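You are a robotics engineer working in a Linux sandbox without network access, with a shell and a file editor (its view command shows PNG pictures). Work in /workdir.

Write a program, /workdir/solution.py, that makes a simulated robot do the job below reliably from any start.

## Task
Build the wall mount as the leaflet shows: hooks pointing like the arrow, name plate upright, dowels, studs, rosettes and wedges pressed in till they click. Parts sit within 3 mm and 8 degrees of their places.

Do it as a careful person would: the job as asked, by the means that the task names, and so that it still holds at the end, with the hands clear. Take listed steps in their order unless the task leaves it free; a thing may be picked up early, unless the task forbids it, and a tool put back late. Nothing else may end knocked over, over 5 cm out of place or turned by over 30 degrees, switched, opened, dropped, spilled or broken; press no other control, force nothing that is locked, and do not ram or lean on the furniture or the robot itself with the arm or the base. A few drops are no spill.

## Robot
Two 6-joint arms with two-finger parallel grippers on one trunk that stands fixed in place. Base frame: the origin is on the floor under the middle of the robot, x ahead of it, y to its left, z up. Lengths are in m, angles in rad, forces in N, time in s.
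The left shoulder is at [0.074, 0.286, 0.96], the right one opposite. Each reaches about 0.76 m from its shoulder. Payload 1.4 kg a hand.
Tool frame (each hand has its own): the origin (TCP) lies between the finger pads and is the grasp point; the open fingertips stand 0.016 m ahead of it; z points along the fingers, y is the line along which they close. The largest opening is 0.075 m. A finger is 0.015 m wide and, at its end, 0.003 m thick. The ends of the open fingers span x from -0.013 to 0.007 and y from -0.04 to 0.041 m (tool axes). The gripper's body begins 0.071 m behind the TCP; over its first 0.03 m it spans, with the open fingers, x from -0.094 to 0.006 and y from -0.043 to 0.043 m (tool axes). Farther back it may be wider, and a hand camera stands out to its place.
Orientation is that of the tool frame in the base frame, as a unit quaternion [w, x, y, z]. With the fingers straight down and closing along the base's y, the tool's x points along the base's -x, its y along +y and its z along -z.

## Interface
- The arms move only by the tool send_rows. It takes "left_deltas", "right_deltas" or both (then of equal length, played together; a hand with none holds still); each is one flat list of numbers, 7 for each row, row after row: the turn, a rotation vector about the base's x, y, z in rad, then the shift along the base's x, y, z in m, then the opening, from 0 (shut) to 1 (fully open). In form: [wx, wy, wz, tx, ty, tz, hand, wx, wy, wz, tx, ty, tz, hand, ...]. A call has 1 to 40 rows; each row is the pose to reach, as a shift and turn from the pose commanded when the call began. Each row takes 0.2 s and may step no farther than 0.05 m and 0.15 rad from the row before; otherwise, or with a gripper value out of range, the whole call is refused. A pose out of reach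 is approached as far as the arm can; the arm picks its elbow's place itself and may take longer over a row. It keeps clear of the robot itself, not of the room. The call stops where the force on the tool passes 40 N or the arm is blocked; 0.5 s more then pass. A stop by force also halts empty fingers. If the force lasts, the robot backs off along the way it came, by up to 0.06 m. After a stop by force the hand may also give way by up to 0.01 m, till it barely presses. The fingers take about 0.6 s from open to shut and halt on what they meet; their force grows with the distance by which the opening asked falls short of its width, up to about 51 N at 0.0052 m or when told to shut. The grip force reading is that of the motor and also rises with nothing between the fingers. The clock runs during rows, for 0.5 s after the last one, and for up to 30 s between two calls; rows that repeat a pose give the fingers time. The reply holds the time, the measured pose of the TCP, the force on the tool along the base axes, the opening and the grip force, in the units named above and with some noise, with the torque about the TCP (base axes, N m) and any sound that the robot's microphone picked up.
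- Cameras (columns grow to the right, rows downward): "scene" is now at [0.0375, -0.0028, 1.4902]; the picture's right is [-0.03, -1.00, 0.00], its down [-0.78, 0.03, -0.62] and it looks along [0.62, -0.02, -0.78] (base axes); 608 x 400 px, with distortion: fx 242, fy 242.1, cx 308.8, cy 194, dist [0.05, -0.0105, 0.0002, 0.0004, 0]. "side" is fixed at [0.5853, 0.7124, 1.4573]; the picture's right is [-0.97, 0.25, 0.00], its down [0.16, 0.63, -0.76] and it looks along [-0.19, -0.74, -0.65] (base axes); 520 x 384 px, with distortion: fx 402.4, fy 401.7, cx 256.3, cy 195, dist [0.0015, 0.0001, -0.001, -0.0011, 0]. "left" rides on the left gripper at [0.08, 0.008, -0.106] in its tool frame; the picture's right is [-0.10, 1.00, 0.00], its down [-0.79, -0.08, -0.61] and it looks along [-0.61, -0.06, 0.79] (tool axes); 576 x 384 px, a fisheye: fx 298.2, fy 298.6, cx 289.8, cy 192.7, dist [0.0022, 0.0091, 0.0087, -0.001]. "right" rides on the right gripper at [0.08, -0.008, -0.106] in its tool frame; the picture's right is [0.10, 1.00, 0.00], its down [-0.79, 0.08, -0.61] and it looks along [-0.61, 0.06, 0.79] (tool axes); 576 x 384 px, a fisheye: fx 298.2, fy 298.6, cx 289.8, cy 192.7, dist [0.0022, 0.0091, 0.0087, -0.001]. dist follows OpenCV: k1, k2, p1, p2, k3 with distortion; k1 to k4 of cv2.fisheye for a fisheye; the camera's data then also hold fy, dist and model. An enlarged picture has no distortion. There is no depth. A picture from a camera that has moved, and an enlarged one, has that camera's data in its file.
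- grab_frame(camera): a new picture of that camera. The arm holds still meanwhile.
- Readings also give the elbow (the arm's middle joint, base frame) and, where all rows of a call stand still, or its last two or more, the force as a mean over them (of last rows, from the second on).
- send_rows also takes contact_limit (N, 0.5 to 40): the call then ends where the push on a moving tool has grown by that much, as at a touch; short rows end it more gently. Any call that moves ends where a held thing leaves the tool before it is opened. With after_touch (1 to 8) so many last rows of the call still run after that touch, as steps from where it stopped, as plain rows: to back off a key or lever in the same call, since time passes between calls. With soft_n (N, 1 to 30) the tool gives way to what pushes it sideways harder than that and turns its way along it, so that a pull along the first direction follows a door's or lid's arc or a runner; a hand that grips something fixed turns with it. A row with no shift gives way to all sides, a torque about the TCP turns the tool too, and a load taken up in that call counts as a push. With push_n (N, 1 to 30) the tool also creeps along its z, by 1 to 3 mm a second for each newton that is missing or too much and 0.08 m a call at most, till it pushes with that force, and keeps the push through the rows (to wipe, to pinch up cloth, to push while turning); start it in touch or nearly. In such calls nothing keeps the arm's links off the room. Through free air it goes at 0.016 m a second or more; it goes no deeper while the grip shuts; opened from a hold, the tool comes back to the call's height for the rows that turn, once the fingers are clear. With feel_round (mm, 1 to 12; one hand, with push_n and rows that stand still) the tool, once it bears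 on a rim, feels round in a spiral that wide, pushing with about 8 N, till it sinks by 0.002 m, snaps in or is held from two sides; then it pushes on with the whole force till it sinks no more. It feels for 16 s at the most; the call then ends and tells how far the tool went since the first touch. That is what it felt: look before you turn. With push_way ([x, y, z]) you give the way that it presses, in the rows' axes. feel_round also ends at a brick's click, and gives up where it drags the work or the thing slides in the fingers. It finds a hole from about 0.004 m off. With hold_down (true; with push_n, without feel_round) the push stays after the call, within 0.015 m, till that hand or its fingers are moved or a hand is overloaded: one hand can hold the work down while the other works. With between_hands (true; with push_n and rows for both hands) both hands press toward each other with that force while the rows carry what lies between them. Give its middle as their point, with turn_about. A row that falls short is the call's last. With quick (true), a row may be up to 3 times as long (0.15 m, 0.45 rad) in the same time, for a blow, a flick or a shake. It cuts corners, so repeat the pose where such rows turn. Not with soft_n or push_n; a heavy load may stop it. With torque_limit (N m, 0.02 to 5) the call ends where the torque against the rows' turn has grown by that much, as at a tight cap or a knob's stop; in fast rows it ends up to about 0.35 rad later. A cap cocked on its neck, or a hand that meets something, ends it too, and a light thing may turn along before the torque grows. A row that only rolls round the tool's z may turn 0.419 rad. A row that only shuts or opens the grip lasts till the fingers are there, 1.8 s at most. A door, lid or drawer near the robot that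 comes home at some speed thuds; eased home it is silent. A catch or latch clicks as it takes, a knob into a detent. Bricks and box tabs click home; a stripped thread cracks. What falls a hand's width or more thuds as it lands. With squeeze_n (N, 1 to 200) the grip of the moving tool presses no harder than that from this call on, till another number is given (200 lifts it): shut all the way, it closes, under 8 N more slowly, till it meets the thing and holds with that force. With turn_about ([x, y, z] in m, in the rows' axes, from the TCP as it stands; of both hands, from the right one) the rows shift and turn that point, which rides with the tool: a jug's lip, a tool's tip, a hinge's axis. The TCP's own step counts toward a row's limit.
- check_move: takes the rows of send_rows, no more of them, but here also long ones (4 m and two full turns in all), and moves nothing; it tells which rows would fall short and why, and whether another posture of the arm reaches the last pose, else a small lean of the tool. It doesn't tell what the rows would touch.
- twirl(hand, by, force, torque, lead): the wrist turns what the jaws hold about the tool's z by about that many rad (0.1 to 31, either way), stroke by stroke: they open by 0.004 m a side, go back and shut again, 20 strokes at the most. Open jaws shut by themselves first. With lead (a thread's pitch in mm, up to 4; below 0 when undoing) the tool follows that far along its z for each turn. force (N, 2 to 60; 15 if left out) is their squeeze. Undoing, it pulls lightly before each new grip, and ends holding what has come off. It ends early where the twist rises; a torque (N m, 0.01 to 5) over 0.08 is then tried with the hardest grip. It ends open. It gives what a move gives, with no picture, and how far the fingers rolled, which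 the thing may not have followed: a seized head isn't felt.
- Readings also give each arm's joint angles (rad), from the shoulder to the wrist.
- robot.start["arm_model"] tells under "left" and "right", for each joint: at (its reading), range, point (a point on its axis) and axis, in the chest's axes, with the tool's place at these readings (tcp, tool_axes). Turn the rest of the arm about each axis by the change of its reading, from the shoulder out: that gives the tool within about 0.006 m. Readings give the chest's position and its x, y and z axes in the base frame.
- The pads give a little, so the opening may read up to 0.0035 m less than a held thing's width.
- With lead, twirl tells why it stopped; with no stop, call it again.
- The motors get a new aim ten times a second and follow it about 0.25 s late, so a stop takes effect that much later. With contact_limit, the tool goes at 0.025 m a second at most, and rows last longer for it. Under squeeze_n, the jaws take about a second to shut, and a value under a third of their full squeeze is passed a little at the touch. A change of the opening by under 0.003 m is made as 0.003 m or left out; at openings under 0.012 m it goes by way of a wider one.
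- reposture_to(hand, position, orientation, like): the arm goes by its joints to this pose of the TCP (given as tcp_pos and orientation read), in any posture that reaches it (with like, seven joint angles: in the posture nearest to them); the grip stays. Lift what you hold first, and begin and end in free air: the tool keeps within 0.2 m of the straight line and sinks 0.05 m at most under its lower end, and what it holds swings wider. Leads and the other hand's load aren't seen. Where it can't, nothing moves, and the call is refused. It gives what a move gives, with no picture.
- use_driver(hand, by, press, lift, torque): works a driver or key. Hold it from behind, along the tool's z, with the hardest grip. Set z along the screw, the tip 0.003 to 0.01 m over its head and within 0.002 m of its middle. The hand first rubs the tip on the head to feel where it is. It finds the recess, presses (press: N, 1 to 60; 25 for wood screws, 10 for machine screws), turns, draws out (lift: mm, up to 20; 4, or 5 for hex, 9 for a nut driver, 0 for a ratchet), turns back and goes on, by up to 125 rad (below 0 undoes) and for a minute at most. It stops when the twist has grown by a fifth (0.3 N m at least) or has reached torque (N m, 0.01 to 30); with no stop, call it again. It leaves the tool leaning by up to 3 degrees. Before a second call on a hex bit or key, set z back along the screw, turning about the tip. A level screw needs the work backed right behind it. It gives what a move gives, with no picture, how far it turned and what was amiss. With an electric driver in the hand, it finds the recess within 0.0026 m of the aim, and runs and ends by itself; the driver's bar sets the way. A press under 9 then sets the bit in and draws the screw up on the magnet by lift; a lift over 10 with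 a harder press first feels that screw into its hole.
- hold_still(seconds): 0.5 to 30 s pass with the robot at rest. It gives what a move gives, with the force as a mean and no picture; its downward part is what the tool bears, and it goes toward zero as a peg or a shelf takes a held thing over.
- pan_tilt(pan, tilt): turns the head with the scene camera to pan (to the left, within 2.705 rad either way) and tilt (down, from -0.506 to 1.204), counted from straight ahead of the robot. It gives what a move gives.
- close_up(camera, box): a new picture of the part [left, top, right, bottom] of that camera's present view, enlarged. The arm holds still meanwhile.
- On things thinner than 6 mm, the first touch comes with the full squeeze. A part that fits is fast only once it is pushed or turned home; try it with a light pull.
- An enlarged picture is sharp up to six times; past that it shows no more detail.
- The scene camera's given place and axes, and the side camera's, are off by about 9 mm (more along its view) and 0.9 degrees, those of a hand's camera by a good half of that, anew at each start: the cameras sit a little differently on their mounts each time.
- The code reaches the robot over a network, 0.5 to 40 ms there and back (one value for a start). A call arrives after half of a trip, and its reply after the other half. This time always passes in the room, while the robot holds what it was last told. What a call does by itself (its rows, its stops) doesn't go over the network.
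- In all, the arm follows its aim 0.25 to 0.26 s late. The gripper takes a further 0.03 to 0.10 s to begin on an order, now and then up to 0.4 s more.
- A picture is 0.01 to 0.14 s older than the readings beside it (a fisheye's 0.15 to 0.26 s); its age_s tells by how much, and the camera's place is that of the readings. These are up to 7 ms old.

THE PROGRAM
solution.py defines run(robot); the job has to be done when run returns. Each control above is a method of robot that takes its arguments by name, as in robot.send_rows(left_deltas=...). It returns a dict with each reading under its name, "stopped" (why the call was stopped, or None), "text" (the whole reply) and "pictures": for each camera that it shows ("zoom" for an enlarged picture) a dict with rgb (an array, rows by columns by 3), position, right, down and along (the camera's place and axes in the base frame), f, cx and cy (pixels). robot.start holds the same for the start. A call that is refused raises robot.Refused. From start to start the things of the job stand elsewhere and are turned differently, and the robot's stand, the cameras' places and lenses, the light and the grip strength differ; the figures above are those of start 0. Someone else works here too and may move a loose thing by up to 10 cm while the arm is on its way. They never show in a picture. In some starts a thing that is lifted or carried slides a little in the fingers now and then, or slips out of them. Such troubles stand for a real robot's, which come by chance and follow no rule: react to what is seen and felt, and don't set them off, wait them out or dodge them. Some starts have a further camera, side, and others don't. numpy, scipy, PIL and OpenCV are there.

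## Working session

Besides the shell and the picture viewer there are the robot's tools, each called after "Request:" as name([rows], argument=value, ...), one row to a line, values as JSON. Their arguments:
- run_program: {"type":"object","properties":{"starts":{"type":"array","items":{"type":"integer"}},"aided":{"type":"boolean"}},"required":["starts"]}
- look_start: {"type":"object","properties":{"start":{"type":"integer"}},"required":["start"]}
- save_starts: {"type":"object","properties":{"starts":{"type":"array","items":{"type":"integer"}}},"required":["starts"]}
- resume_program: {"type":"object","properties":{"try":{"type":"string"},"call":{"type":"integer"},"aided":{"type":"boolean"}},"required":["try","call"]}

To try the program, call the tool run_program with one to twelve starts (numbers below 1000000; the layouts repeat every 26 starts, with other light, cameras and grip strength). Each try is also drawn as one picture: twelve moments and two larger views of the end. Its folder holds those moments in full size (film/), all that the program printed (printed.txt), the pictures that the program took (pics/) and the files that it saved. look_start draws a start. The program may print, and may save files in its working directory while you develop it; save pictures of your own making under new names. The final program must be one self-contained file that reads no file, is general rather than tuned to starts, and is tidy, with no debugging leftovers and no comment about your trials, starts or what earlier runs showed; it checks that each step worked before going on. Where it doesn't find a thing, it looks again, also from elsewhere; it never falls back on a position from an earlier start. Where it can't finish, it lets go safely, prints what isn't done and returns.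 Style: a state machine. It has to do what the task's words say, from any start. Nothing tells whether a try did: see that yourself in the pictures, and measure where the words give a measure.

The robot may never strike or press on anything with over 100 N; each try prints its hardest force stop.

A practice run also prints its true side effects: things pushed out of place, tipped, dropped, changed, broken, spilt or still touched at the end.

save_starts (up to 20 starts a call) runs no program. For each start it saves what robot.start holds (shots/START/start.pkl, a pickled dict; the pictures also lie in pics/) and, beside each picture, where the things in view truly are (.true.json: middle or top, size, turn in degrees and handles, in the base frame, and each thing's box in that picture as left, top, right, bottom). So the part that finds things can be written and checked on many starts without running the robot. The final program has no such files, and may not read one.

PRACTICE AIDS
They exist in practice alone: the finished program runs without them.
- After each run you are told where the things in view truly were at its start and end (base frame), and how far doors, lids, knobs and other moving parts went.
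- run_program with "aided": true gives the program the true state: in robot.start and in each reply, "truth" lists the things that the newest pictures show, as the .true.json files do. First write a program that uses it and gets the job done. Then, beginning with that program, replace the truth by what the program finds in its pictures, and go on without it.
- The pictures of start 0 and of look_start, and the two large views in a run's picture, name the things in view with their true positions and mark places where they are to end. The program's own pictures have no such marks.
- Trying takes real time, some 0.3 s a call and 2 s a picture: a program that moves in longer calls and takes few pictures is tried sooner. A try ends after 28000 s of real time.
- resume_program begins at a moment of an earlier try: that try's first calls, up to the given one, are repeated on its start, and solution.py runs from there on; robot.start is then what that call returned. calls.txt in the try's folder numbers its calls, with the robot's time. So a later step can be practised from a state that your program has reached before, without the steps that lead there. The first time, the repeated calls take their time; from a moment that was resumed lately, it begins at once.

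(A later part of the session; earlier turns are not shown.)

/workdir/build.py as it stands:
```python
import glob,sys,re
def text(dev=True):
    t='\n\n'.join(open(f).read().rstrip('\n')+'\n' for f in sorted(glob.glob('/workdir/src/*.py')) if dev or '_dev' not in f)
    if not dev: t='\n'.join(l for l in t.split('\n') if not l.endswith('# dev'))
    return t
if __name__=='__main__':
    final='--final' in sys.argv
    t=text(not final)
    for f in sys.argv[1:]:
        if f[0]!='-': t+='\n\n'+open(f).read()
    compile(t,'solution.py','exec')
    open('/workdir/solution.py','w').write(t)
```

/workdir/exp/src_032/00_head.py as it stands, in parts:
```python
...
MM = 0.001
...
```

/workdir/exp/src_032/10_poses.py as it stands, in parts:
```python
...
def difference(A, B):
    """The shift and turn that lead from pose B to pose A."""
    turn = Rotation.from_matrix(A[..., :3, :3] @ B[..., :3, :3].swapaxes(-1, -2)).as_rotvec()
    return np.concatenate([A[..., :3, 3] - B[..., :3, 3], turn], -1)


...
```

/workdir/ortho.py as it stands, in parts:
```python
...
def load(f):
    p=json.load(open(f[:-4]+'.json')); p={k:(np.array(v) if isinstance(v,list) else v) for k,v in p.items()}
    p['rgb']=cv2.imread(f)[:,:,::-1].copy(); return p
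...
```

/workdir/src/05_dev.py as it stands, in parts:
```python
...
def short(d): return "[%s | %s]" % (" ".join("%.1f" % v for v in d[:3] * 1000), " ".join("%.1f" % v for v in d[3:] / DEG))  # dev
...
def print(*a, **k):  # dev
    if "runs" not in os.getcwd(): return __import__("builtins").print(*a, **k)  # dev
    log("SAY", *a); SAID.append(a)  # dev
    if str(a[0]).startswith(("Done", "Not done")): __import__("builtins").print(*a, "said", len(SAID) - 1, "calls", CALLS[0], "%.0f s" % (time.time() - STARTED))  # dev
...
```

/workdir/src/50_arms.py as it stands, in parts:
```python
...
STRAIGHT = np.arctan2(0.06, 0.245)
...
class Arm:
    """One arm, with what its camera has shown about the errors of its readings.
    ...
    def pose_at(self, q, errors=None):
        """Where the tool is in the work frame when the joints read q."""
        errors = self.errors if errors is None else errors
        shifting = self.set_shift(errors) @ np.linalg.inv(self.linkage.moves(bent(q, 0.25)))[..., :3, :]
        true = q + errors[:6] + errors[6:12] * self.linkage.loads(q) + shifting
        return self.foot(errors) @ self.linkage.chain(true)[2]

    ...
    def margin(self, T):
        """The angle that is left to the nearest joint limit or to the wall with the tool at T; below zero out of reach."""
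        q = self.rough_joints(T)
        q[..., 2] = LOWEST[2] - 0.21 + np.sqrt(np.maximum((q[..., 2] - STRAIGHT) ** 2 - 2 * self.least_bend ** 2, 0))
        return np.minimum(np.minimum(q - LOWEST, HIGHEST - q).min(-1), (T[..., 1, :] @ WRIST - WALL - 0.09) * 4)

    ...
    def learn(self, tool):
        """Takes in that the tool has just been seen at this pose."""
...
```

```bash
cd /workdir; cat src/62_holding.py; cat src/05_dev.py; cat src/00_head.py
```

```text
# ---------------------------------------------------------------- parts seen from near

# The reaches of a fit to a close-up, from round to round.
FINE = (2 * MM, 1 * MM, 0.5 * MM, 0.35 * MM)
# The support of its edges with which a part is surely there, and with which it may be where it is expected.
SURE, FAIR = 0.53, 0.35
FIRM_GROUND = BARE_TRAY.grown(-2)


def likely_moves_of(part):
    """How far a part that stands by itself is likely to be from where it was seen."""
    if part.place:
        return likely_moves(1 * MM, 2 * MM, 2 * DEG, 2 * DEG)
    level = any(abs(part.pose[2, :3] @ rest.pose[2, :3]) > 0.995 for rest in part.kind.rests[:2])
    spins = is_round(part.kind) and abs(part.pose[2, 2]) > 0.97
    return likely_moves(2 * MM, (0.3 if level else 1.5) * MM, (1 if level else 4) * DEG, 1e-4 if spins else 5 * DEG)


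def rival_poses(part, open_places):
    """Other poses in which a part may be that doesn't show well where it was seen, each with a toll on its support."""
    def part_way_in(place):
        return [(0.03, shifted(place.pose, EZ * up)) for up in np.arange(0, place.travel + MM, 3 * MM)]

    T, place = part.pose, part.place
    if place and place.clicks:
        return part_way_in(place)
    near, far = drum(0, 0, 4 * MM, [0])[::4], drum(0, 0, 9 * MM, [0])[::2]
    rivals = [(0.05, shifted(T, by)) for by in (*near, *far)]
    rivals += [(0.05, nudged(T, np.r_[0, 0, 0, 0, 0, turn * DEG], part.middle)) for turn in (-7, 7)]
    if place:
        return [(-0.1, place.pose)] + rivals * (part.kind is not HOOK)
    rivals += [rival for place in open_places if place.kind is part.kind and apart(place.pose, T)[0] < 0.04
               for rival in part_way_in(place)]
    rivals += [(0.05, seat) for seat in part.kind.seats if apart(seat, T)[0] < 0.04]
    return rivals + [(0.15 if part.seen_closely else 0.06, shifted(U, by))
                     for U in turned_over(part.kind, T) for by in (0, *near)]


def every_way(part, eye, relief):
    """The poses of a part in each of its rests and leans, turned all round, standing where the eye sees its middle."""
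    poses = [flat_pose(0, 0, 0, yaw) @ rest.pose for rest in (*part.kind.rests, *part.kind.leans)
             for yaw in np.arange(0, max(rest.period, 0.1) - 0.01, np.pi / 6)]
    poses = [shifted(T, part.middle - apply(T, part.kind.shape.middle)) for T in poses]
    return [nearest_footing(part.kind, T, eye, relief) for T in poses]


def with_peg(view, guess, others):
    """A rosette's rim looks alike from both sides. If a guess has the dome toward the camera where the view shows
    the peg, the guess for that; else the guess itself."""
    T, moves = guess.pose, likely_moves(2 * MM, 2 * MM, 6 * DEG, 6 * DEG)
    centre, axis = apply(T, EZ * 0.016), T[:3, 2]
    sight = unit(view.eye - centre)
    for other in (-axis, axis - 2 * (axis @ sight) * sight) if axis @ sight > 0.3 else ():
        turn = unit(np.cross(axis, other + T[:3, 0] * 1e-3)) * np.arccos(np.clip(axis @ other, -1, 1))
        U, weights = fit_pose([view], ROSETTE.shape, nudged(T, np.r_[0, 0, 0, turn], centre), moves, others, (3 * MM, *FINE[:3]))
        if weights.mean() > 0.55 and fit_pose([view], PEG, U, moves * 0.01, others, FINE[2:3])[1].mean() > 0.58:
            return Guess(weights.mean(), U)
    return guess


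def red_share(view, line):
    """The share of a contour within which the view is red."""
    inside = sample(view.blurred(1.5), view.project((line.points - line.out * MM)[line.contour]))
    return (inside[:, 0] > 1.8 * inside[:, 1]).sum() / max(len(inside), 1)


def fit_at_rest(part, close, others, earlier, open_places=()):
    """The edges' support and the pose of a part that stands by itself, by a close-up and by earlier views."""
    kind, moves = part.kind, likely_moves_of(part)
    relief = BARE_TRAY.plus(others[2:])
    highest = relief.grown(2)
    least = 0.4 * len(kind.shape.seen_from(apply(inverse(part.pose), close.eye)))

    def fit(views, T, freedom, reaches, toll=0.0):
        T, weights = fit_pose(views, kind.shape, T, freedom, others, reaches)
        skin = apply(T, kind.shape.skin)
        amiss = max(-FIRM_GROUND.clearance(skin) - 1.5 * MM, min(highest.clearance(skin) - 2.5 * MM, 2.5 * MM), 0)
        return Guess(weights.sum() / (max(len(weights), least) + 3) - toll - 60 * amiss, T)

    def finish(T, toll):
        T = fit([*earlier, close], T, moves, FINE[1:3]).pose
        if kind.colour == "red":
            toll += 0.6 * max(0.7 - red_share(close, outline(close, kind.shape, T, others)), 0)
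        return fit([close], T, moves * 0.1, FINE[2:3], toll)

    def roam(poses, freedom, toll):
        """The best that comes of these poses when the likeliest are changed at random, by less and less."""
        random = np.random.default_rng(0)
        guesses = [fit([close], T, freedom, (4 * MM, *FINE[1:3])) for T in poses]
        for scale in (1, 1, 0.6, 0.6, 0.3):
            guesses = best_first(guesses)[:4]
            guesses += [fit([close], nudged(T, random.normal(0, scale, 6) @ freedom, apply(T, kind.shape.middle)), freedom,
                            (scale * 2 * MM, FINE[2])) for _, T in guesses for _ in range(6)]
        return finish(best_first(guesses)[0].pose, toll)

    best = finish(fit([close], part.pose, moves, (5 * MM, 2 * MM)).pose, 0)
    if best.score < 0.7 or not part.seen_closely:
        rough = [(fit([close], T, moves, (3 * MM, 1.5 * MM), toll), toll) for toll, T in rival_poses(part, open_places)]
        rough.sort(key=lambda entry: -entry[0].score)
        best = best_first([best] + [finish(guess.pose, toll) for guess, toll in rough[:4]])[0]
        enough = FAIR if part.place and not part.place.clicks else SURE
        if best.score < enough:
            best = best_first([best, roam([best.pose, part.pose], moves, 0.04)])[0]
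        if best.score < enough:
            starts = [best.pose, *(guess.pose for guess, _ in rough[:8])]
            starts += [] if part.place else every_way(part, close.eye, relief.grown(-1))
            found = roam(starts, likely_moves(2 * MM, 2 * MM, 7 * DEG, 7 * DEG), 0.06)
            best = found if found.score > SURE else best
    if kind is ROSETTE and not part.place:
        best = with_peg(close, best, others)
    if kind is PLATE and abs(best.pose[2, 2]) > 0.7 and not earlier:
        T, clear = read_label(close, best.pose)
        log("label", clear, apart(T, best.pose)[1])  # dev
        best = Guess(best.score, T) if clear > 0.08 else best
    return best


def pinched(held, grip):
    """Where a part that lies between open fingers at held comes to lie when they shut on it in about that grip."""
    pad = pose(EZ * 0.01)
    return nudged(inverse(grip), difference(held @ grip @ pad, pad) * (1, 0, 1, 0, 1, 0), pad[:3, 3])


def keeps_still(view, earlier, shape, T, fingers):
    """Whether the grain of a held part shows just where it did in an earlier picture of the hand's camera."""
    scale = view.scale_at(T[:3, 3]) * MM
    inside = cv2.erode(painted(view, *fingers, painted(view, shape, T), 0), None, iterations=int(scale) + 1) > 0
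    pixels = np.stack(np.meshgrid(*map(np.arange, view.size)), -1)
    grains = []
    for light in (view.light, sample(earlier.light, (pixels - view.middle) / view.focal * earlier.focal + earlier.middle)):
        smooth = cv2.GaussianBlur(np.log(light.sum(2) + 0.02), (0, 0), max(scale * 0.7, 1), sigmaY=max(scale / 4, 0.8))
        bends = cv2.Sobel(smooth, cv2.CV_32F, 0, 2)
        grains.append(bends / np.sqrt(cv2.GaussianBlur(bends * bends, (0, 0), scale * 2) + 1e-12) * inside)
    here, *aside = ((grains[0] * np.roll(grains[1], int(by * scale), 0)).sum() / (inside.sum() + 200)
                    for by in (0, *np.outer((0.6, 1, 1.5, 2, 2.5, 3), (1, -1)).ravel()))
    return here > max(max(aside) + 0.04, 0.14)


def fit_in_fingers(view, shape, T, tool, others, still, pressing, margin):
    """The edges' support and the pose of a held part that was last at T. If it seems to have slid along the pads or
    turned between them, that has to fit better by the margin and by a toll; one that keeps still has not slid."""
    x, y, z = tool[:3, :3].T
    across, none = unit(np.cross(y, apply(T, shape.middle) - view.eye)), np.zeros(3)
    moves = np.array([(*across * 1.2 * MM, *none), (*np.cross(y, across) * 0.35 * MM, *none), (*y * 0.7 * MM, *none),
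                      (*none, *y * 0.8 * DEG), (*none, *x * 2 * DEG), (*none, *z * 1 * DEG)])

    def telling(line):
        """How much each point tells of a move between the pads."""
        return 1 - 0.6 * (line.out @ y) ** 2

    def fit(start, freedom, reaches):
        U, _ = fit_pose([view], shape, start, freedom, others, reaches, 0.05 * MM + shape.rounding * 0.3)
        line = outline(view, shape, U, others)
        if len(line.points) < 8:
            return Guess(0.0, start)
        match = EdgeMatch(view, line, max(2.0, 0.8 * MM * view.scale_at(U[:3, 3])))
        weights = match.nearest(np.zeros(len(line.points)), 0.4)[1]
        return Guess(0.3 + telling(line) @ (weights - 0.3) / max(telling(line).sum(), total), U)

    def likeliest(changes, freedom, reaches):
        """The tolls and the guesses that come of the best few of these tolls, shifts and turns."""
        rough = [(toll, fit(nudged(T, np.r_[shift, y * angle * DEG], apply(tool, EZ * 0.01)), freedom, reaches))
                 for toll, shift, angle in changes]
        rough.sort(key=lambda entry: entry[0] - entry[1].score)
        return [(toll, fit(guess.pose, freedom, FINE[2:])) for toll, guess in rough[:4]]

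    total = telling(outline(view, shape, T, others)).sum()
    near = fit(T, moves, FINE)
    if near.score > (0.42 if still else 0.7):
        return near
    slides = (0,) if still else (0, 2, 4, 6, 8, 11) + (-2, -4, -6) * pressing
    down = unit(y * y[2] - EZ) * MM
    found = [(0, near)] + likeliest([(margin + 0.012 * abs(slide) + (0.15 if angle else 0.03), down * slide, angle)
                                     for slide in slides for angle in (0, 4, -4, 9, -9, 15, -15)
                                     if slide * angle == 0 or near.score < 0.4], moves, FINE[:2])
    if not pressing and max(guess.score for _, guess in found) < 0.45:
        found += likeliest([(margin + 0.15, way * 4 * MM, angle) for way in (none, x, -x, z, -z) for angle in range(-40, 41, 8)],
                           likely_moves(2 * MM, 2 * MM, 0.05, 0.05), (4 * MM, *FINE[:2]))
    log("  slid?", slides[1:2], short(difference(near.pose, T)), near.score, *[(short(difference(g.pose, T)), round(float(g.score - t), 2)) for t, g in found[1::4]])  # dev
    return max(found, key=lambda entry: entry[1].score - entry[0])[1]


def fits_mouth(kind, miss, slack):
    """Whether a part that is off by this shift and turn will go into its place."""
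    x, y, _, roll, pitch, yaw = np.abs(miss) / slack
    if is_round(kind):
        return np.hypot(x, y) < 0.72 * MM and max(roll, pitch) < 1.5 * DEG
    along, across, length = {HOOK: (1.5, 0.4, 12), BATTEN: (0.9, 1.0, 79), PLATE: (0.7, 0.7, 31), WEDGE: (0.7, 1.0, 0)}[kind]
    return x < along * MM and y + length * MM * yaw < across * MM and max(roll, pitch) < 1.5 * DEG
import pickle, time, os  # dev
np.set_printoptions(precision=3, suppress=True, linewidth=220)  # dev
LOG = [None]  # dev
def log(*a):  # dev
    if LOG[0] is None: LOG[0] = open("log.txt", "w", buffering=1) if "runs" in os.getcwd() else __import__("sys").stdout  # dev
    __import__('builtins').print(*[round(float(v), 3) if isinstance(v, (float, np.floating)) else v for v in a], file=LOG[0])  # dev
def short(d): return "[%s | %s]" % (" ".join("%.1f" % v for v in d[:3] * 1000), " ".join("%.1f" % v for v in d[3:] / DEG))  # dev
CALLS = [0]; TRUTH = [None]; FAULTS = np.random.default_rng(); DROP = [False]  # dev
FAKE = [os.path.exists("/workdir/fake.txt") and "runs" in os.getcwd() and os.getcwd().split("start")[-1] in open("/workdir/fake.txt").read().split()]  # dev
def inject(rig, arm, poses):  # dev
    """Practice only: lets the part fall somewhere along a carry, as a slip would."""  # dev
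    wanted, DROP[0] = DROP[0], False  # dev
    if not wanted or not os.path.exists("/workdir/inject.txt") or FAULTS.random() > eval(open("/workdir/inject.txt").read())[wanted]: return False  # dev
    k = min(int(FAULTS.uniform(0.3, 0.95) * len(poses)), len(poses) - 3, 37); log("INJECT at row", k, "of", len(poses))  # dev
    steps = difference(np.array(poses[:k + 2]), arm.commanded)  # dev
    rig.call("send_rows", **{arm.hand + "_deltas": np.c_[steps[:, 3:], steps[:, :3], np.r_[np.zeros(k), [min(1, arm.gap / FULL_GAP + .15)] * 2]].ravel().tolist()})  # dev
    arm.commanded = arm.read; rig.set_gap(arm, 0); BEFORE["dropped"] = True; return True  # dev
def trace(control, arguments, rig):  # dev
    CALLS[0] += 1; r = rig.reply  # dev
    if r.get("truth") and arguments.get("camera") == "scene" and control == "grab_frame": TRUTH[0] = r["truth"]  # dev
    if control in ("grab_frame", "close_up"): return log("  #%d" % CALLS[0], control, arguments["camera"])  # dev
    extra = [l for l in r["text"].split("\n") if not l.startswith(("left", "right", "chest", "head", "clock", "truth", "stops so far"))]  # dev
    for a in rig.arms:  # dev
        rows = arguments.get(a.hand + "_deltas")  # dev
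        if rows: log("  #%d t%.0f" % (CALLS[0], r["clock"]), a.hand, len(rows) // 7, {k: (np.round(v, 2).tolist()) for k, v in arguments.items() if "deltas" not in k} or "", "at", (a.pose_at(a.q)[:3, 3] * 1000).round(1), "F", r[a.hand + "_wrist_force"], "gap %.1f/%.0f" % (a.gap * 1000, r[a.hand + "_grip_force"]), *[e[:150] for e in extra[:2]])  # dev
STARTED = time.time()  # dev
SAID = []  # dev
def print(*a, **k):  # dev
    if "runs" not in os.getcwd(): return __import__("builtins").print(*a, **k)  # dev
    log("SAY", *a); SAID.append(a)  # dev
    if str(a[0]).startswith(("Done", "Not done")): __import__("builtins").print(*a, "said", len(SAID) - 1, "calls", CALLS[0], "%.0f s" % (time.time() - STARTED))  # dev
BEFORE = {}  # dev
def give_up(job, kind):  # dev
    limit = float(open("/workdir/limit.txt").read()) if os.path.exists("/workdir/limit.txt") else 99  # dev
    if job.setbacks - BEFORE.setdefault(kind, job.setbacks) < limit: return False  # dev
    log("GIVE UP", kind.name); STAGES[:] = [s for s in STAGES if s[0].kind is not kind and kind not in [g.kind for g in s[0].guides]]; return True  # dev
def try_shove(job):  # dev
    part = job.transfer.part  # dev
    if not os.path.exists("/workdir/shove.txt") or not BEFORE.pop("dropped", None) or not part.seen_closely and FAULTS.random() > float(open("/workdir/shove.txt").read()): return False  # dev
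    job.part = part; return True  # dev
def lean(T): return "%+.0f/%.0f" % (np.arccos(-T[2, 2]) / DEG * np.sign(-T[2, 0] + 1e-9), np.arctan2(-T[0, 1], T[1, 1]) / DEG)  # dev
def snap(tag, view, items, scale=None, others=()):  # dev
    if "runs" not in os.getcwd(): return  # dev
    os.makedirs("dbg", exist_ok=True)  # dev
    scale = scale or (2 if view.fisheye else 1)  # dev
    im = cv2.resize(view.rgb, None, fx=scale, fy=scale, interpolation=cv2.INTER_CUBIC)  # dev
    for s, T in items:  # dev
        for u in view.project(outline(view, s, T, others).points):  # dev
            cv2.circle(im, (int((u[0] + .5) * scale * 16 - 8), int((u[1] + .5) * scale * 16 - 8)), 16, (0, 255, 0), -1, cv2.LINE_AA, 4)  # dev
    cv2.imwrite("dbg/%04d_%s.jpg" % (CALLS[0], tag), im[:, :, ::-1], [cv2.IMWRITE_JPEG_QUALITY, 85])  # dev
    if tag != "stock":  # dev
        names = {id(k.shape): k.name for k in KINDS} | {id(TRAY): "tray", id(LEAFLET): "leaflet"}  # dev
        named = lambda L: [(names.get(id(s)) or round(float(np.abs(s.corners[:, 1]).min() * 2000)), T) for s, T in L]  # dev
        with open("fits.pkl", "ab") as f: pickle.dump(dict(call=CALLS[0], tag=tag, shot=view.shot, pose=view.pose, items=named(items), others=named(others)), f)  # dev
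class Keeper(pickle.Pickler):  # dev
    def persistent_id(self, o):  # dev
        if isinstance(o, Kind): return ("kind", KINDS.index(o))  # dev
        if isinstance(o, Place): return ("place", PLACES.index(o))  # dev
        if isinstance(o, Arm): return ("arm", HANDS.index(o.hand))  # dev
        if isinstance(o, Part): return ("part", id(o), KINDS.index(o.kind), o.pose, o.place and PLACES.index(o.place), o.home, o.seen_closely, o.doubtful)  # dev
def checkpoint(job, state):  # dev
    if "runs" not in os.getcwd() or job.bench is None: return  # dev
    b = job.bench; tr = job.transfer and tuple(job.transfer._replace(source=tuple(job.transfer.source), target=tuple(job.transfer.target)))  # dev
    d = dict(state=state.name, call=CALLS[0], parts=b.parts, failures=b.failures, doubts=b.doubts, truth=TRUTH[0], leaflet=b.leaflet[0][1], head=job.rig.head.pose, shot=job.rig.head.picture, clicked=job.rig.clicked,  # dev
             arms=[{k: v for k, v in a.__dict__.items() if k != "linkage"} for a in job.rig.arms], arm=job.arm, part=job.part, transfer=tr, target=job.target and tuple(job.target), held=job.held, tries=dict(job.tries), setbacks=job.setbacks)  # dev
    with open("states.pkl", "ab") as f: Keeper(f).dump(d)  # dev
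def load_state(job, folder, call, state=None):  # dev
    made = {}  # dev
    class Loader(pickle.Unpickler):  # dev
        def persistent_load(self, p):  # dev
            if p[0] == "part":  # dev
                part = made.setdefault(p[1], Part(KINDS[p[2]], p[3])); part.pose, part.place, part.home, part.seen_closely = p[3], None if p[4] is None else PLACES[p[4]], p[5], p[6]; part.doubtful = len(p) > 7 and p[7]  # dev
                return part  # dev
            return {"kind": KINDS, "place": PLACES, "arm": job.rig.arms}[p[0]][p[1]]  # dev
    with open(folder + "/states.pkl", "rb") as f:  # dev
        while True:  # dev
            made.clear(); d = Loader(f).load()  # dev
            if d["call"] == call and state in (None, d["state"]): break  # dev
    for a, k in zip(job.rig.arms, d["arms"]):  # dev
        a.__dict__.update(k)  # dev
        if len(a.errors) != 21 and a.sightings: a.errors = Arm.USUAL.copy(); q = a.q; a.q, T = a.sightings.pop(); a.learn(a.base @ T); a.sightings.pop(); a.learn(a.base @ T); a.q = q  # dev
    job.rig.head = View({**d["shot"], "rgb": np.zeros((400, 608, 3), np.uint8)}); job.rig.head.pose = d["head"]; job.rig.clicked = d["clicked"]  # dev
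    job.bench = Bench(job.rig.arms, d["leaflet"]); job.bench.parts, job.bench.failures, job.bench.doubts, TRUTH[0] = d["parts"], d["failures"], d.get("doubts", []), d.get("truth")  # dev
    t = d["transfer"]; job.transfer = t and Transfer(*t[:4], Station(*t[4]), Station(*t[5]), *t[6:])  # dev
    job.arm, job.part, job.target, job.held, job.tries, job.setbacks = d["arm"], d["part"], d["target"] and Station(*d["target"]), d["held"], Counter(d.get("tries", {})), d.get("setbacks", 0)  # dev
    CALLS[0] = call  # dev
    return State[d["state"]]  # dev
def resumed(job, state):  # dev
    if not os.path.exists("/workdir/resume.txt"): return state  # dev
    folder, call, *name = open("/workdir/resume.txt").read().split(); os.remove("/workdir/resume.txt")  # dev
    return load_state(job, "/workdir/runs/" + folder, int(call), *name)  # dev
def inspect(job):  # dev
    if job.held is not None or job.bench is None or os.path.exists("/workdir/noinspect.txt"): return  # dev
    for arm in job.rig.arms:  # dev
        view = job.look_from(arm, (-0.02, 0.06, 0.15), 0, 10)  # dev
        for part in job.bench.parts:  # dev
            if part.place and part.middle[1] * arm.side > -0.01 and job.shows(view, part):  # dev
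                s, T = fit_at_rest(part, job.rig.look_closely(arm, view, part), job.hiding(view, part), [view]); log("   final", part.kind.name, short(difference(T, part.place.pose)), s)  # dev
"""Builds the wall mount of the leaflet with two arms."""
import enum
import functools
import itertools
import re
from collections import Counter, namedtuple
from types import SimpleNamespace

import cv2
import numpy as np
from scipy.ndimage import median_filter
from scipy.optimize import least_squares
from scipy.spatial import ConvexHull, cKDTree
from scipy.spatial.transform import Rotation

MM = 0.001
DEG = np.pi / 180
EX, EY, EZ = np.eye(3)
HANDS = ("left", "right")
```

```bash
cd /workdir; python3 build.py; cat > exp/armC6.py <<'EOF'
from lib import *
D=pickle.load(open('/workdir/v/armdata.pkl','rb'))
for d in D:
    if d['run']!='033_start25' or d['hand']!='right': continue
    a=Arm(d['hand']);a.base=d['base']
    for k,(q,T) in enumerate(d['sightings'][:90]):
        a.q=q
        r=difference(a.base@T,a.pose_at(q))
        a.learn(a.base@T)
        r2=difference(a.base@T,a.pose_at(q))
        if k>=5: print(k,'elbow %.2f'%(q[2]-STRAIGHT),short(r),short(r2),'lb %.2f'%a.least_bend,'margin %.2f'%a.margin(a.base@T),((a.base@T)[:3,3]/MM).round(0))
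EOF
timeout 500 ./py exp/armC6.py
```

```text
5 elbow 1.14 [-0.5 -1.4 0.5 | 0.3 -0.2 -0.1] [-0.2 -0.7 0.3 | 0.2 -0.0 -0.0] lb 0.40 margin 0.38 [ -29. -420.  105.]
6 elbow 1.20 [-0.8 -1.2 0.9 | 0.1 -0.0 -0.0] [-0.5 -0.8 0.6 | 0.1 -0.0 -0.0] lb 0.40 margin 0.39 [ -28. -418.   58.]
7 elbow 1.17 [-1.5 -0.8 0.7 | 0.1 0.1 -0.1] [-1.0 -0.7 0.6 | 0.1 0.1 -0.1] lb 0.40 margin 0.42 [ -15. -410.   37.]
8 elbow 1.16 [-1.3 -1.1 0.6 | 0.0 -0.0 -0.1] [-1.0 -0.9 0.5 | 0.0 -0.0 -0.1] lb 0.40 margin 0.42 [ -13. -410.   37.]
9 elbow 1.15 [-1.0 -0.7 0.5 | 0.1 -0.0 -0.1] [-0.7 -0.6 0.4 | 0.1 -0.0 -0.1] lb 0.40 margin 0.42 [ -12. -411.   35.]
10 elbow 0.61 [-0.1 0.7 -0.4 | -0.1 -0.1 0.1] [-0.1 0.5 -0.2 | -0.1 -0.1 0.1] lb 0.40 margin 0.12 [ 73. -73.  69.]
11 elbow 0.63 [-0.6 1.4 -0.3 | -0.1 0.0 0.1] [-0.4 1.2 -0.2 | -0.1 0.0 0.1] lb 0.39 margin 0.15 [ 76. -73.  57.]
12 elbow 0.65 [-0.1 0.8 -0.1 | -0.1 -0.0 -0.0] [-0.1 0.7 -0.0 | -0.1 -0.0 -0.0] lb 0.39 margin 0.18 [ 78. -75.  56.]
13 elbow 0.62 [-0.5 0.6 -0.1 | -0.1 -0.0 0.0] [-0.4 0.5 -0.1 | -0.1 -0.0 0.0] lb 0.39 margin 0.15 [ 78. -75.  56.]
14 elbow 1.86 [-1.0 0.7 0.7 | -0.4 0.6 0.2] [-0.1 0.6 0.5 | -0.4 0.5 0.2] lb 0.39 margin 0.52 [-176. -283.   33.]
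15 elbow 1.86 [0.1 -0.8 0.4 | -0.4 0.3 -0.0] [0.2 -0.6 0.3 | -0.3 0.3 -0.0] lb 0.38 margin 0.52 [-175. -284.   33.]
16 elbow 1.06 [0.6 -0.6 0.8 | -0.3 0.1 -0.0] [0.6 -0.5 0.8 | -0.2 0.1 -0.0] lb 0.38 margin 0.44 [-75. -78.  68.]
17 elbow 1.09 [1.0 -2.0 0.8 | -0.3 0.2 -0.2] [1.0 -1.8 0.8 | -0.3 0.2 -0.2] lb 0.38 margin 0.48 [-76. -80.  57.]
18 elbow 1.10 [1.1 -1.9 0.5 | -0.2 0.3 -0.2] [1.0 -1.7 0.5 | -0.1 0.3 -0.2] lb 0.39 margin 0.48 [-77. -79.  55.]
19 elbow 1.11 [0.9 -1.2 0.5 | -0.1 0.3 -0.2] [0.9 -1.1 0.5 | -0.1 0.2 -0.2] lb 0.39 margin 0.49 [-77. -78.  56.]
20 elbow 1.10 [0.8 -1.2 0.4 | -0.2 0.1 -0.1] [0.8 -1.1 0.4 | -0.1 0.1 -0.1] lb 0.39 margin 0.48 [-77. -77.  63.]
21 elbow 1.09 [0.6 -1.0 0.8 | -0.2 0.2 -0.2] [0.6 -0.9 0.7 | -0.2 0.2 -0.2] lb 0.39 margin 0.48 [-76. -77.  56.]
22 elbow 1.08 [0.8 -0.8 0.1 | -0.2 0.1 -0.1] [0.8 -0.7 0.1 | -0.2 0.1 -0.1] lb 0.39 margin 0.46 [-75. -76.  61.]
23 elbow 1.09 [0.7 -1.0 0.5 | -0.2 0.1 -0.0] [0.7 -0.9 0.4 | -0.2 0.1 -0.0] lb 0.39 margin 0.48 [-76. -78.  57.]
24 elbow 0.70 [-0.6 1.6 -0.7 | -0.0 -0.2 0.1] [-0.4 1.5 -0.6 | -0.1 -0.2 0.1] lb 0.40 margin 0.28 [ 115. -326.   47.]
25 elbow 0.51 [0.0 2.1 -0.7 | -0.1 -0.2 0.1] [0.1 2.0 -0.6 | -0.1 -0.2 0.1] lb 0.40 margin 0.01 [ 128. -328.   26.]
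26 elbow 0.45 [-0.1 0.3 -0.6 | -0.1 -0.1 0.0] [-0.0 0.2 -0.5 | -0.1 -0.1 0.0] lb 0.40 margin -0.12 [ 129. -331.   25.]
27 elbow 0.43 [0.4 1.1 -0.5 | -0.1 -0.2 0.1] [0.3 1.0 -0.5 | -0.1 -0.2 0.1] lb 0.40 margin -0.17 [ 129. -331.   24.]
28 elbow 1.23 [-0.2 0.1 0.4 | -0.1 0.0 0.0] [-0.2 0.1 0.4 | -0.1 0.0 0.0] lb 0.40 margin 0.88 [-85.  76.  68.]
29 elbow 1.24 [-0.2 0.4 0.5 | -0.2 -0.1 0.0] [-0.2 0.3 0.4 | -0.1 -0.1 0.0] lb 0.40 margin 0.90 [-85.  77.  57.]
30 elbow 1.25 [-0.3 0.6 0.5 | -0.1 -0.0 0.1] [-0.3 0.5 0.4 | -0.1 -0.0 0.1] lb 0.40 margin 0.90 [-84.  75.  56.]
31 elbow 1.12 [-0.2 0.9 -0.2 | 0.1 -0.2 0.2] [-0.2 0.9 -0.2 | 0.0 -0.2 0.2] lb 0.40 margin 0.67 [ -41. -244.   92.]
32 elbow 1.19 [0.2 -0.4 0.0 | 0.0 -0.2 -0.1] [0.2 -0.3 0.0 | 0.0 -0.2 -0.1] lb 0.40 margin 0.82 [ -38. -245.   44.]
33 elbow 1.18 [0.1 -0.1 -0.2 | 0.0 -0.1 -0.0] [0.1 -0.1 -0.2 | 0.0 -0.1 -0.0] lb 0.40 margin 0.83 [ -33. -245.   21.]
34 elbow 1.17 [0.1 -0.5 -0.2 | 0.0 -0.1 -0.1] [0.1 -0.5 -0.2 | 0.0 -0.1 -0.1] lb 0.40 margin 0.83 [ -32. -244.   20.]
35 elbow 0.65 [0.3 0.4 0.1 | 0.1 -0.1 0.1] [0.3 0.4 0.1 | 0.1 -0.1 0.1] lb 0.40 margin 0.17 [-16. -75.  76.]
36 elbow 0.71 [0.2 0.8 -0.1 | 0.1 -0.2 0.1] [0.1 0.7 -0.1 | 0.1 -0.2 0.1] lb 0.40 margin 0.26 [-14. -74.  66.]
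37 elbow 0.69 [0.0 0.2 0.2 | 0.1 -0.1 0.1] [0.0 0.2 0.2 | 0.1 -0.1 0.1] lb 0.40 margin 0.23 [-12. -75.  63.]
38 elbow 0.76 [0.9 -1.7 -0.3 | 0.1 0.0 -0.2] [0.8 -1.7 -0.3 | 0.1 0.0 -0.2] lb 0.40 margin 0.33 [-18. -75.  62.]
39 elbow 0.76 [1.6 1.2 0.6 | 0.3 -0.4 0.1] [1.4 1.0 0.6 | 0.2 -0.3 0.1] lb 0.40 margin 0.15 [-174.   19.   87.]
40 elbow 0.84 [1.6 1.2 0.3 | 0.2 -0.4 -0.0] [1.4 1.1 0.3 | 0.1 -0.3 -0.0] lb 0.40 margin 0.29 [-173.   16.   37.]
41 elbow 0.85 [2.7 0.1 0.1 | 0.2 -0.3 -0.1] [2.5 -0.0 0.1 | 0.1 -0.2 -0.1] lb 0.39 margin 0.32 [-174.   17.   21.]
42 elbow 0.86 [2.3 -0.2 0.2 | 0.1 -0.2 -0.0] [2.2 -0.3 0.1 | 0.1 -0.2 -0.1] lb 0.39 margin 0.32 [-176.   18.   20.]
43 elbow 0.17 [8.0 0.5 13.2 | 0.8 -2.3 -0.2] [3.9 -0.7 12.7 | 0.8 -2.3 -0.2] lb 0.38 margin -0.21 [  0. -18.  45.]
44 elbow 1.01 [3.0 1.7 -0.1 | 0.5 -0.2 -0.0] [2.9 1.6 -0.1 | 0.5 -0.2 -0.0] lb 0.38 margin 0.38 [ -85. -215.   36.]
45 elbow 1.01 [3.0 0.9 -0.5 | 0.5 -0.1 -0.1] [2.9 0.9 -0.5 | 0.5 -0.1 -0.1] lb 0.38 margin 0.40 [ -88. -217.   23.]
46 elbow 1.05 [2.9 1.0 -0.5 | 0.5 -0.2 0.0] [2.8 0.9 -0.4 | 0.5 -0.2 0.0] lb 0.38 margin 0.42 [ -92. -214.   21.]
47 elbow 1.05 [2.6 0.8 -0.2 | 0.5 -0.2 0.0] [2.5 0.7 -0.2 | 0.5 -0.2 0.0] lb 0.38 margin 0.42 [ -94. -215.   23.]
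48 elbow 1.04 [2.4 2.5 -0.1 | 0.5 -0.2 0.1] [2.3 2.4 -0.1 | 0.4 -0.2 0.1] lb 0.38 margin 0.40 [ -92. -212.   32.]
49 elbow 1.07 [2.6 0.6 -0.1 | 0.4 -0.1 -0.1] [2.5 0.6 -0.1 | 0.3 -0.1 -0.1] lb 0.38 margin 0.43 [ -95. -217.   21.]
50 elbow 1.07 [2.5 0.6 -0.2 | 0.4 -0.1 -0.0] [2.4 0.6 -0.2 | 0.4 -0.1 -0.0] lb 0.38 margin 0.43 [ -95. -216.   21.]
51 elbow 1.02 [2.4 0.6 -0.5 | 0.4 -0.2 -0.0] [2.3 0.5 -0.5 | 0.4 -0.1 -0.0] lb 0.37 margin 0.38 [ -92. -211.   32.]
52 elbow 0.89 [0.0 1.7 -0.3 | 0.4 -0.1 0.0] [0.0 1.6 -0.2 | 0.4 -0.1 0.0] lb 0.37 margin 0.12 [-105. -225.   88.]
53 elbow 0.92 [-0.0 1.8 -0.2 | 0.4 -0.1 0.2] [-0.0 1.7 -0.2 | 0.4 -0.1 0.2] lb 0.37 margin 0.24 [-103. -226.   39.]
54 elbow 0.95 [-0.3 1.8 -0.1 | 0.4 -0.0 0.1] [-0.3 1.7 -0.1 | 0.3 -0.0 0.1] lb 0.37 margin 0.29 [-106. -230.   20.]
55 elbow 0.95 [0.0 1.6 -0.0 | 0.4 -0.1 0.1] [-0.0 1.5 -0.0 | 0.4 -0.1 0.1] lb 0.37 margin 0.29 [-106. -232.   20.]
56 elbow 0.53 [-1.9 0.6 -0.3 | -0.2 0.6 0.1] [-1.7 0.6 -0.3 | -0.2 0.6 0.1] lb 0.37 margin 0.01 [ 1.  7. 39.]
57 elbow 0.61 [-1.6 0.6 -0.0 | -0.2 0.6 0.1] [-1.5 0.6 -0.0 | -0.2 0.6 0.1] lb 0.38 margin 0.13 [-1.  6. 39.]
58 elbow 0.63 [-1.2 0.7 -0.8 | -0.2 0.7 0.1] [-1.1 0.7 -0.7 | -0.2 0.7 0.1] lb 0.38 margin 0.14 [-1. -0. 55.]
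59 elbow 1.06 [0.1 -0.8 -0.0 | -0.1 0.2 0.0] [0.0 -0.7 -0.0 | -0.1 0.1 -0.0] lb 0.38 margin 0.23 [-110. -350.  105.]
60 elbow 1.14 [-0.0 -0.8 0.3 | -0.2 0.2 0.0] [-0.0 -0.7 0.3 | -0.2 0.2 0.0] lb 0.38 margin 0.39 [-110. -348.   57.]
61 elbow 1.17 [-0.4 -0.5 -0.0 | -0.3 0.2 -0.1] [-0.3 -0.4 -0.0 | -0.3 0.1 -0.1] lb 0.38 margin 0.43 [-109. -342.   37.]
62 elbow 0.49 [-0.9 -0.5 -0.6 | 0.2 0.7 0.1] [-0.7 -0.4 -0.6 | 0.2 0.6 0.1] lb 0.38 margin -0.21 [ -1. -30.  78.]
63 elbow 0.42 [-1.3 0.7 -0.9 | 0.3 0.6 0.1] [-1.0 0.8 -0.8 | 0.2 0.6 0.1] lb 0.38 margin -0.21 [ -3. -27.  67.]
64 elbow 0.42 [-1.1 0.9 -0.7 | 0.2 0.6 0.1] [-1.0 0.9 -0.6 | 0.2 0.6 0.1] lb 0.38 margin -0.21 [ -2. -29.  70.]
65 elbow 0.40 [-0.9 0.8 -0.7 | 0.2 0.6 0.1] [-0.8 0.8 -0.6 | 0.2 0.6 0.1] lb 0.38 margin -0.21 [ -1. -29.  69.]
66 elbow 0.41 [-1.0 -0.4 -0.2 | -0.3 0.3 0.0] [-0.8 -0.3 -0.1 | -0.3 0.3 0.0] lb 0.38 margin -0.21 [-5. 26. 86.]
67 elbow 0.48 [-0.1 -1.8 -0.7 | -0.4 0.2 -0.1] [-0.0 -1.7 -0.6 | -0.4 0.2 -0.1] lb 0.38 margin -0.14 [-1. 29. 62.]
68 elbow 0.46 [0.1 -2.0 -0.2 | -0.3 0.2 -0.2] [0.1 -2.0 -0.2 | -0.3 0.2 -0.2] lb 0.38 margin -0.21 [-0. 29. 64.]
69 elbow 0.48 [0.4 -1.9 0.0 | -0.2 0.2 -0.2] [0.4 -1.8 0.0 | -0.2 0.2 -0.2] lb 0.38 margin -0.14 [-1. 28. 64.]
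70 elbow 0.48 [0.4 -2.0 -0.1 | -0.3 0.1 -0.2] [0.4 -1.9 -0.1 | -0.3 0.1 -0.2] lb 0.38 margin -0.11 [-2. 30. 62.]
71 elbow 1.37 [0.2 0.3 0.2 | 0.0 -0.1 -0.0] [0.2 0.3 0.2 | 0.0 -0.1 -0.0] lb 0.38 margin 0.40 [-174. -322.  104.]
72 elbow 1.44 [0.0 0.4 0.3 | -0.2 -0.1 0.0] [0.0 0.4 0.3 | -0.2 -0.1 0.0] lb 0.38 margin 0.55 [-176. -323.   55.]
73 elbow 1.47 [0.0 0.6 0.4 | -0.1 -0.0 0.0] [0.1 0.6 0.4 | -0.1 -0.0 0.0] lb 0.38 margin 0.62 [-177. -323.   33.]
74 elbow 1.47 [-0.2 0.7 0.2 | -0.2 -0.0 0.1] [-0.1 0.7 0.1 | -0.2 -0.0 0.1] lb 0.38 margin 0.63 [-176. -323.   31.]
75 elbow 0.62 [-1.0 -0.6 0.1 | -0.2 0.4 0.0] [-0.9 -0.5 0.1 | -0.2 0.3 0.0] lb 0.38 margin 0.17 [  -2. -132.   65.]
76 elbow 0.48 [-1.0 -1.4 0.0 | -0.3 0.5 -0.0] [-0.9 -1.4 0.0 | -0.3 0.5 -0.0] lb 0.38 margin -0.09 [  -2. -134.   53.]
77 elbow 0.71 [-0.5 -0.4 0.9 | 0.3 0.2 -0.2] [-0.5 -0.3 0.9 | 0.3 0.2 -0.2] lb 0.38 margin 0.29 [  -1. -137.   64.]
78 elbow 0.75 [-1.1 1.8 -0.4 | 0.3 0.2 0.2] [-1.1 1.7 -0.4 | 0.3 0.2 0.2] lb 0.38 margin 0.36 [  -2. -133.   51.]
79 elbow 0.76 [-1.2 1.8 -0.0 | 0.4 0.1 0.2] [-1.2 1.8 -0.0 | 0.4 0.1 0.2] lb 0.38 margin 0.38 [  -1. -135.   52.]
80 elbow 0.77 [-1.4 1.7 -0.4 | 0.4 0.2 0.2] [-1.3 1.6 -0.4 | 0.4 0.2 0.2] lb 0.38 margin 0.38 [  -1. -138.   52.]
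81 elbow 0.76 [-0.9 1.7 -0.1 | 0.4 0.2 0.1] [-0.9 1.7 -0.1 | 0.4 0.2 0.1] lb 0.38 margin 0.37 [  -0. -137.   52.]
82 elbow 0.54 [-0.5 0.8 -0.3 | -0.2 -0.0 0.2] [-0.5 0.8 -0.3 | -0.2 -0.0 0.2] lb 0.38 margin 0.06 [   1. -135.   80.]
83 elbow 0.61 [0.2 -1.4 -0.1 | -0.3 -0.0 -0.2] [0.2 -1.4 -0.1 | -0.3 -0.1 -0.2] lb 0.38 margin 0.17 [   3. -139.   58.]
84 elbow 0.64 [0.4 -1.8 -0.3 | -0.3 -0.0 -0.2] [0.5 -1.8 -0.2 | -0.3 -0.0 -0.2] lb 0.38 margin 0.20 [   1. -138.   56.]
85 elbow 0.61 [0.3 -1.4 -0.1 | -0.2 -0.1 -0.2] [0.3 -1.4 -0.1 | -0.2 -0.1 -0.2] lb 0.38 margin 0.17 [   3. -136.   56.]
86 elbow 1.04 [-0.3 0.8 0.7 | 0.4 0.3 0.1] [-0.3 0.7 0.7 | 0.4 0.3 0.1] lb 0.38 margin 0.23 [-138.  -19.  147.]
87 elbow 1.21 [-0.2 -0.3 0.5 | 0.2 0.3 -0.0] [-0.2 -0.3 0.5 | 0.2 0.3 -0.0] lb 0.38 margin 0.43 [-142.  -19.   96.]
88 elbow 1.29 [-1.5 0.3 0.5 | 0.2 0.5 0.1] [-1.5 0.2 0.5 | 0.2 0.5 0.1] lb 0.38 margin 0.58 [-148.  -10.   40.]
89 elbow 1.29 [-0.3 -1.4 0.4 | 0.2 0.5 -0.1] [-0.3 -1.4 0.4 | 0.2 0.5 -0.1] lb 0.38 margin 0.58 [-145.   -9.   38.]
```

```bash
cd /workdir; grep -n "^look" runs/033_start25/log.txt | awk '{print}' | awk -F'[][]' '{split($2,a," "); n=sqrt(a[1]^2+a[2]^2+a[3]^2); if(n>4) print $0}' | head -40; grep -n "SAY" runs/033_start25/log.txt
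```

```text
70:look left True 739 0.86 [5.4 16.9 21.6 | 1.4 3.7 -0.7]
102:look right True 721 0.895 [-3.8 16.8 40.3 | 1.8 -5.0 -0.4]
723:look right False 353 0.57 [-3.5 -0.0 5.3 | 0.1 -0.4 -0.1]
730:look right False 343 0.428 [1.7 -0.6 4.2 | 0.3 -0.7 0.3]
731:look right True 350 0.836 [-0.7 -3.6 6.9 | 0.8 -1.9 -0.1]
868:look right False 385 0.493 [-5.7 -0.8 2.8 | -0.3 0.2 -0.2]
1057:look right False 490 0.827 [-3.7 -1.9 -0.8 | -0.3 0.2 0.0]
2177:look right False 220 0.827 [1.6 1.5 3.7 | 0.3 -0.5 0.0]
509:SAY The batten is not where it was taken to be.
739:SAY align: the hand or the plate met something on the way down
747:SAY carry: the right hand did not get through: stopped in row 15 (right hand): the force on the tool passed its limit at 40 N (the readings are from after the stop); the commanded pose is now the measured one
2278:SAY Done.
```

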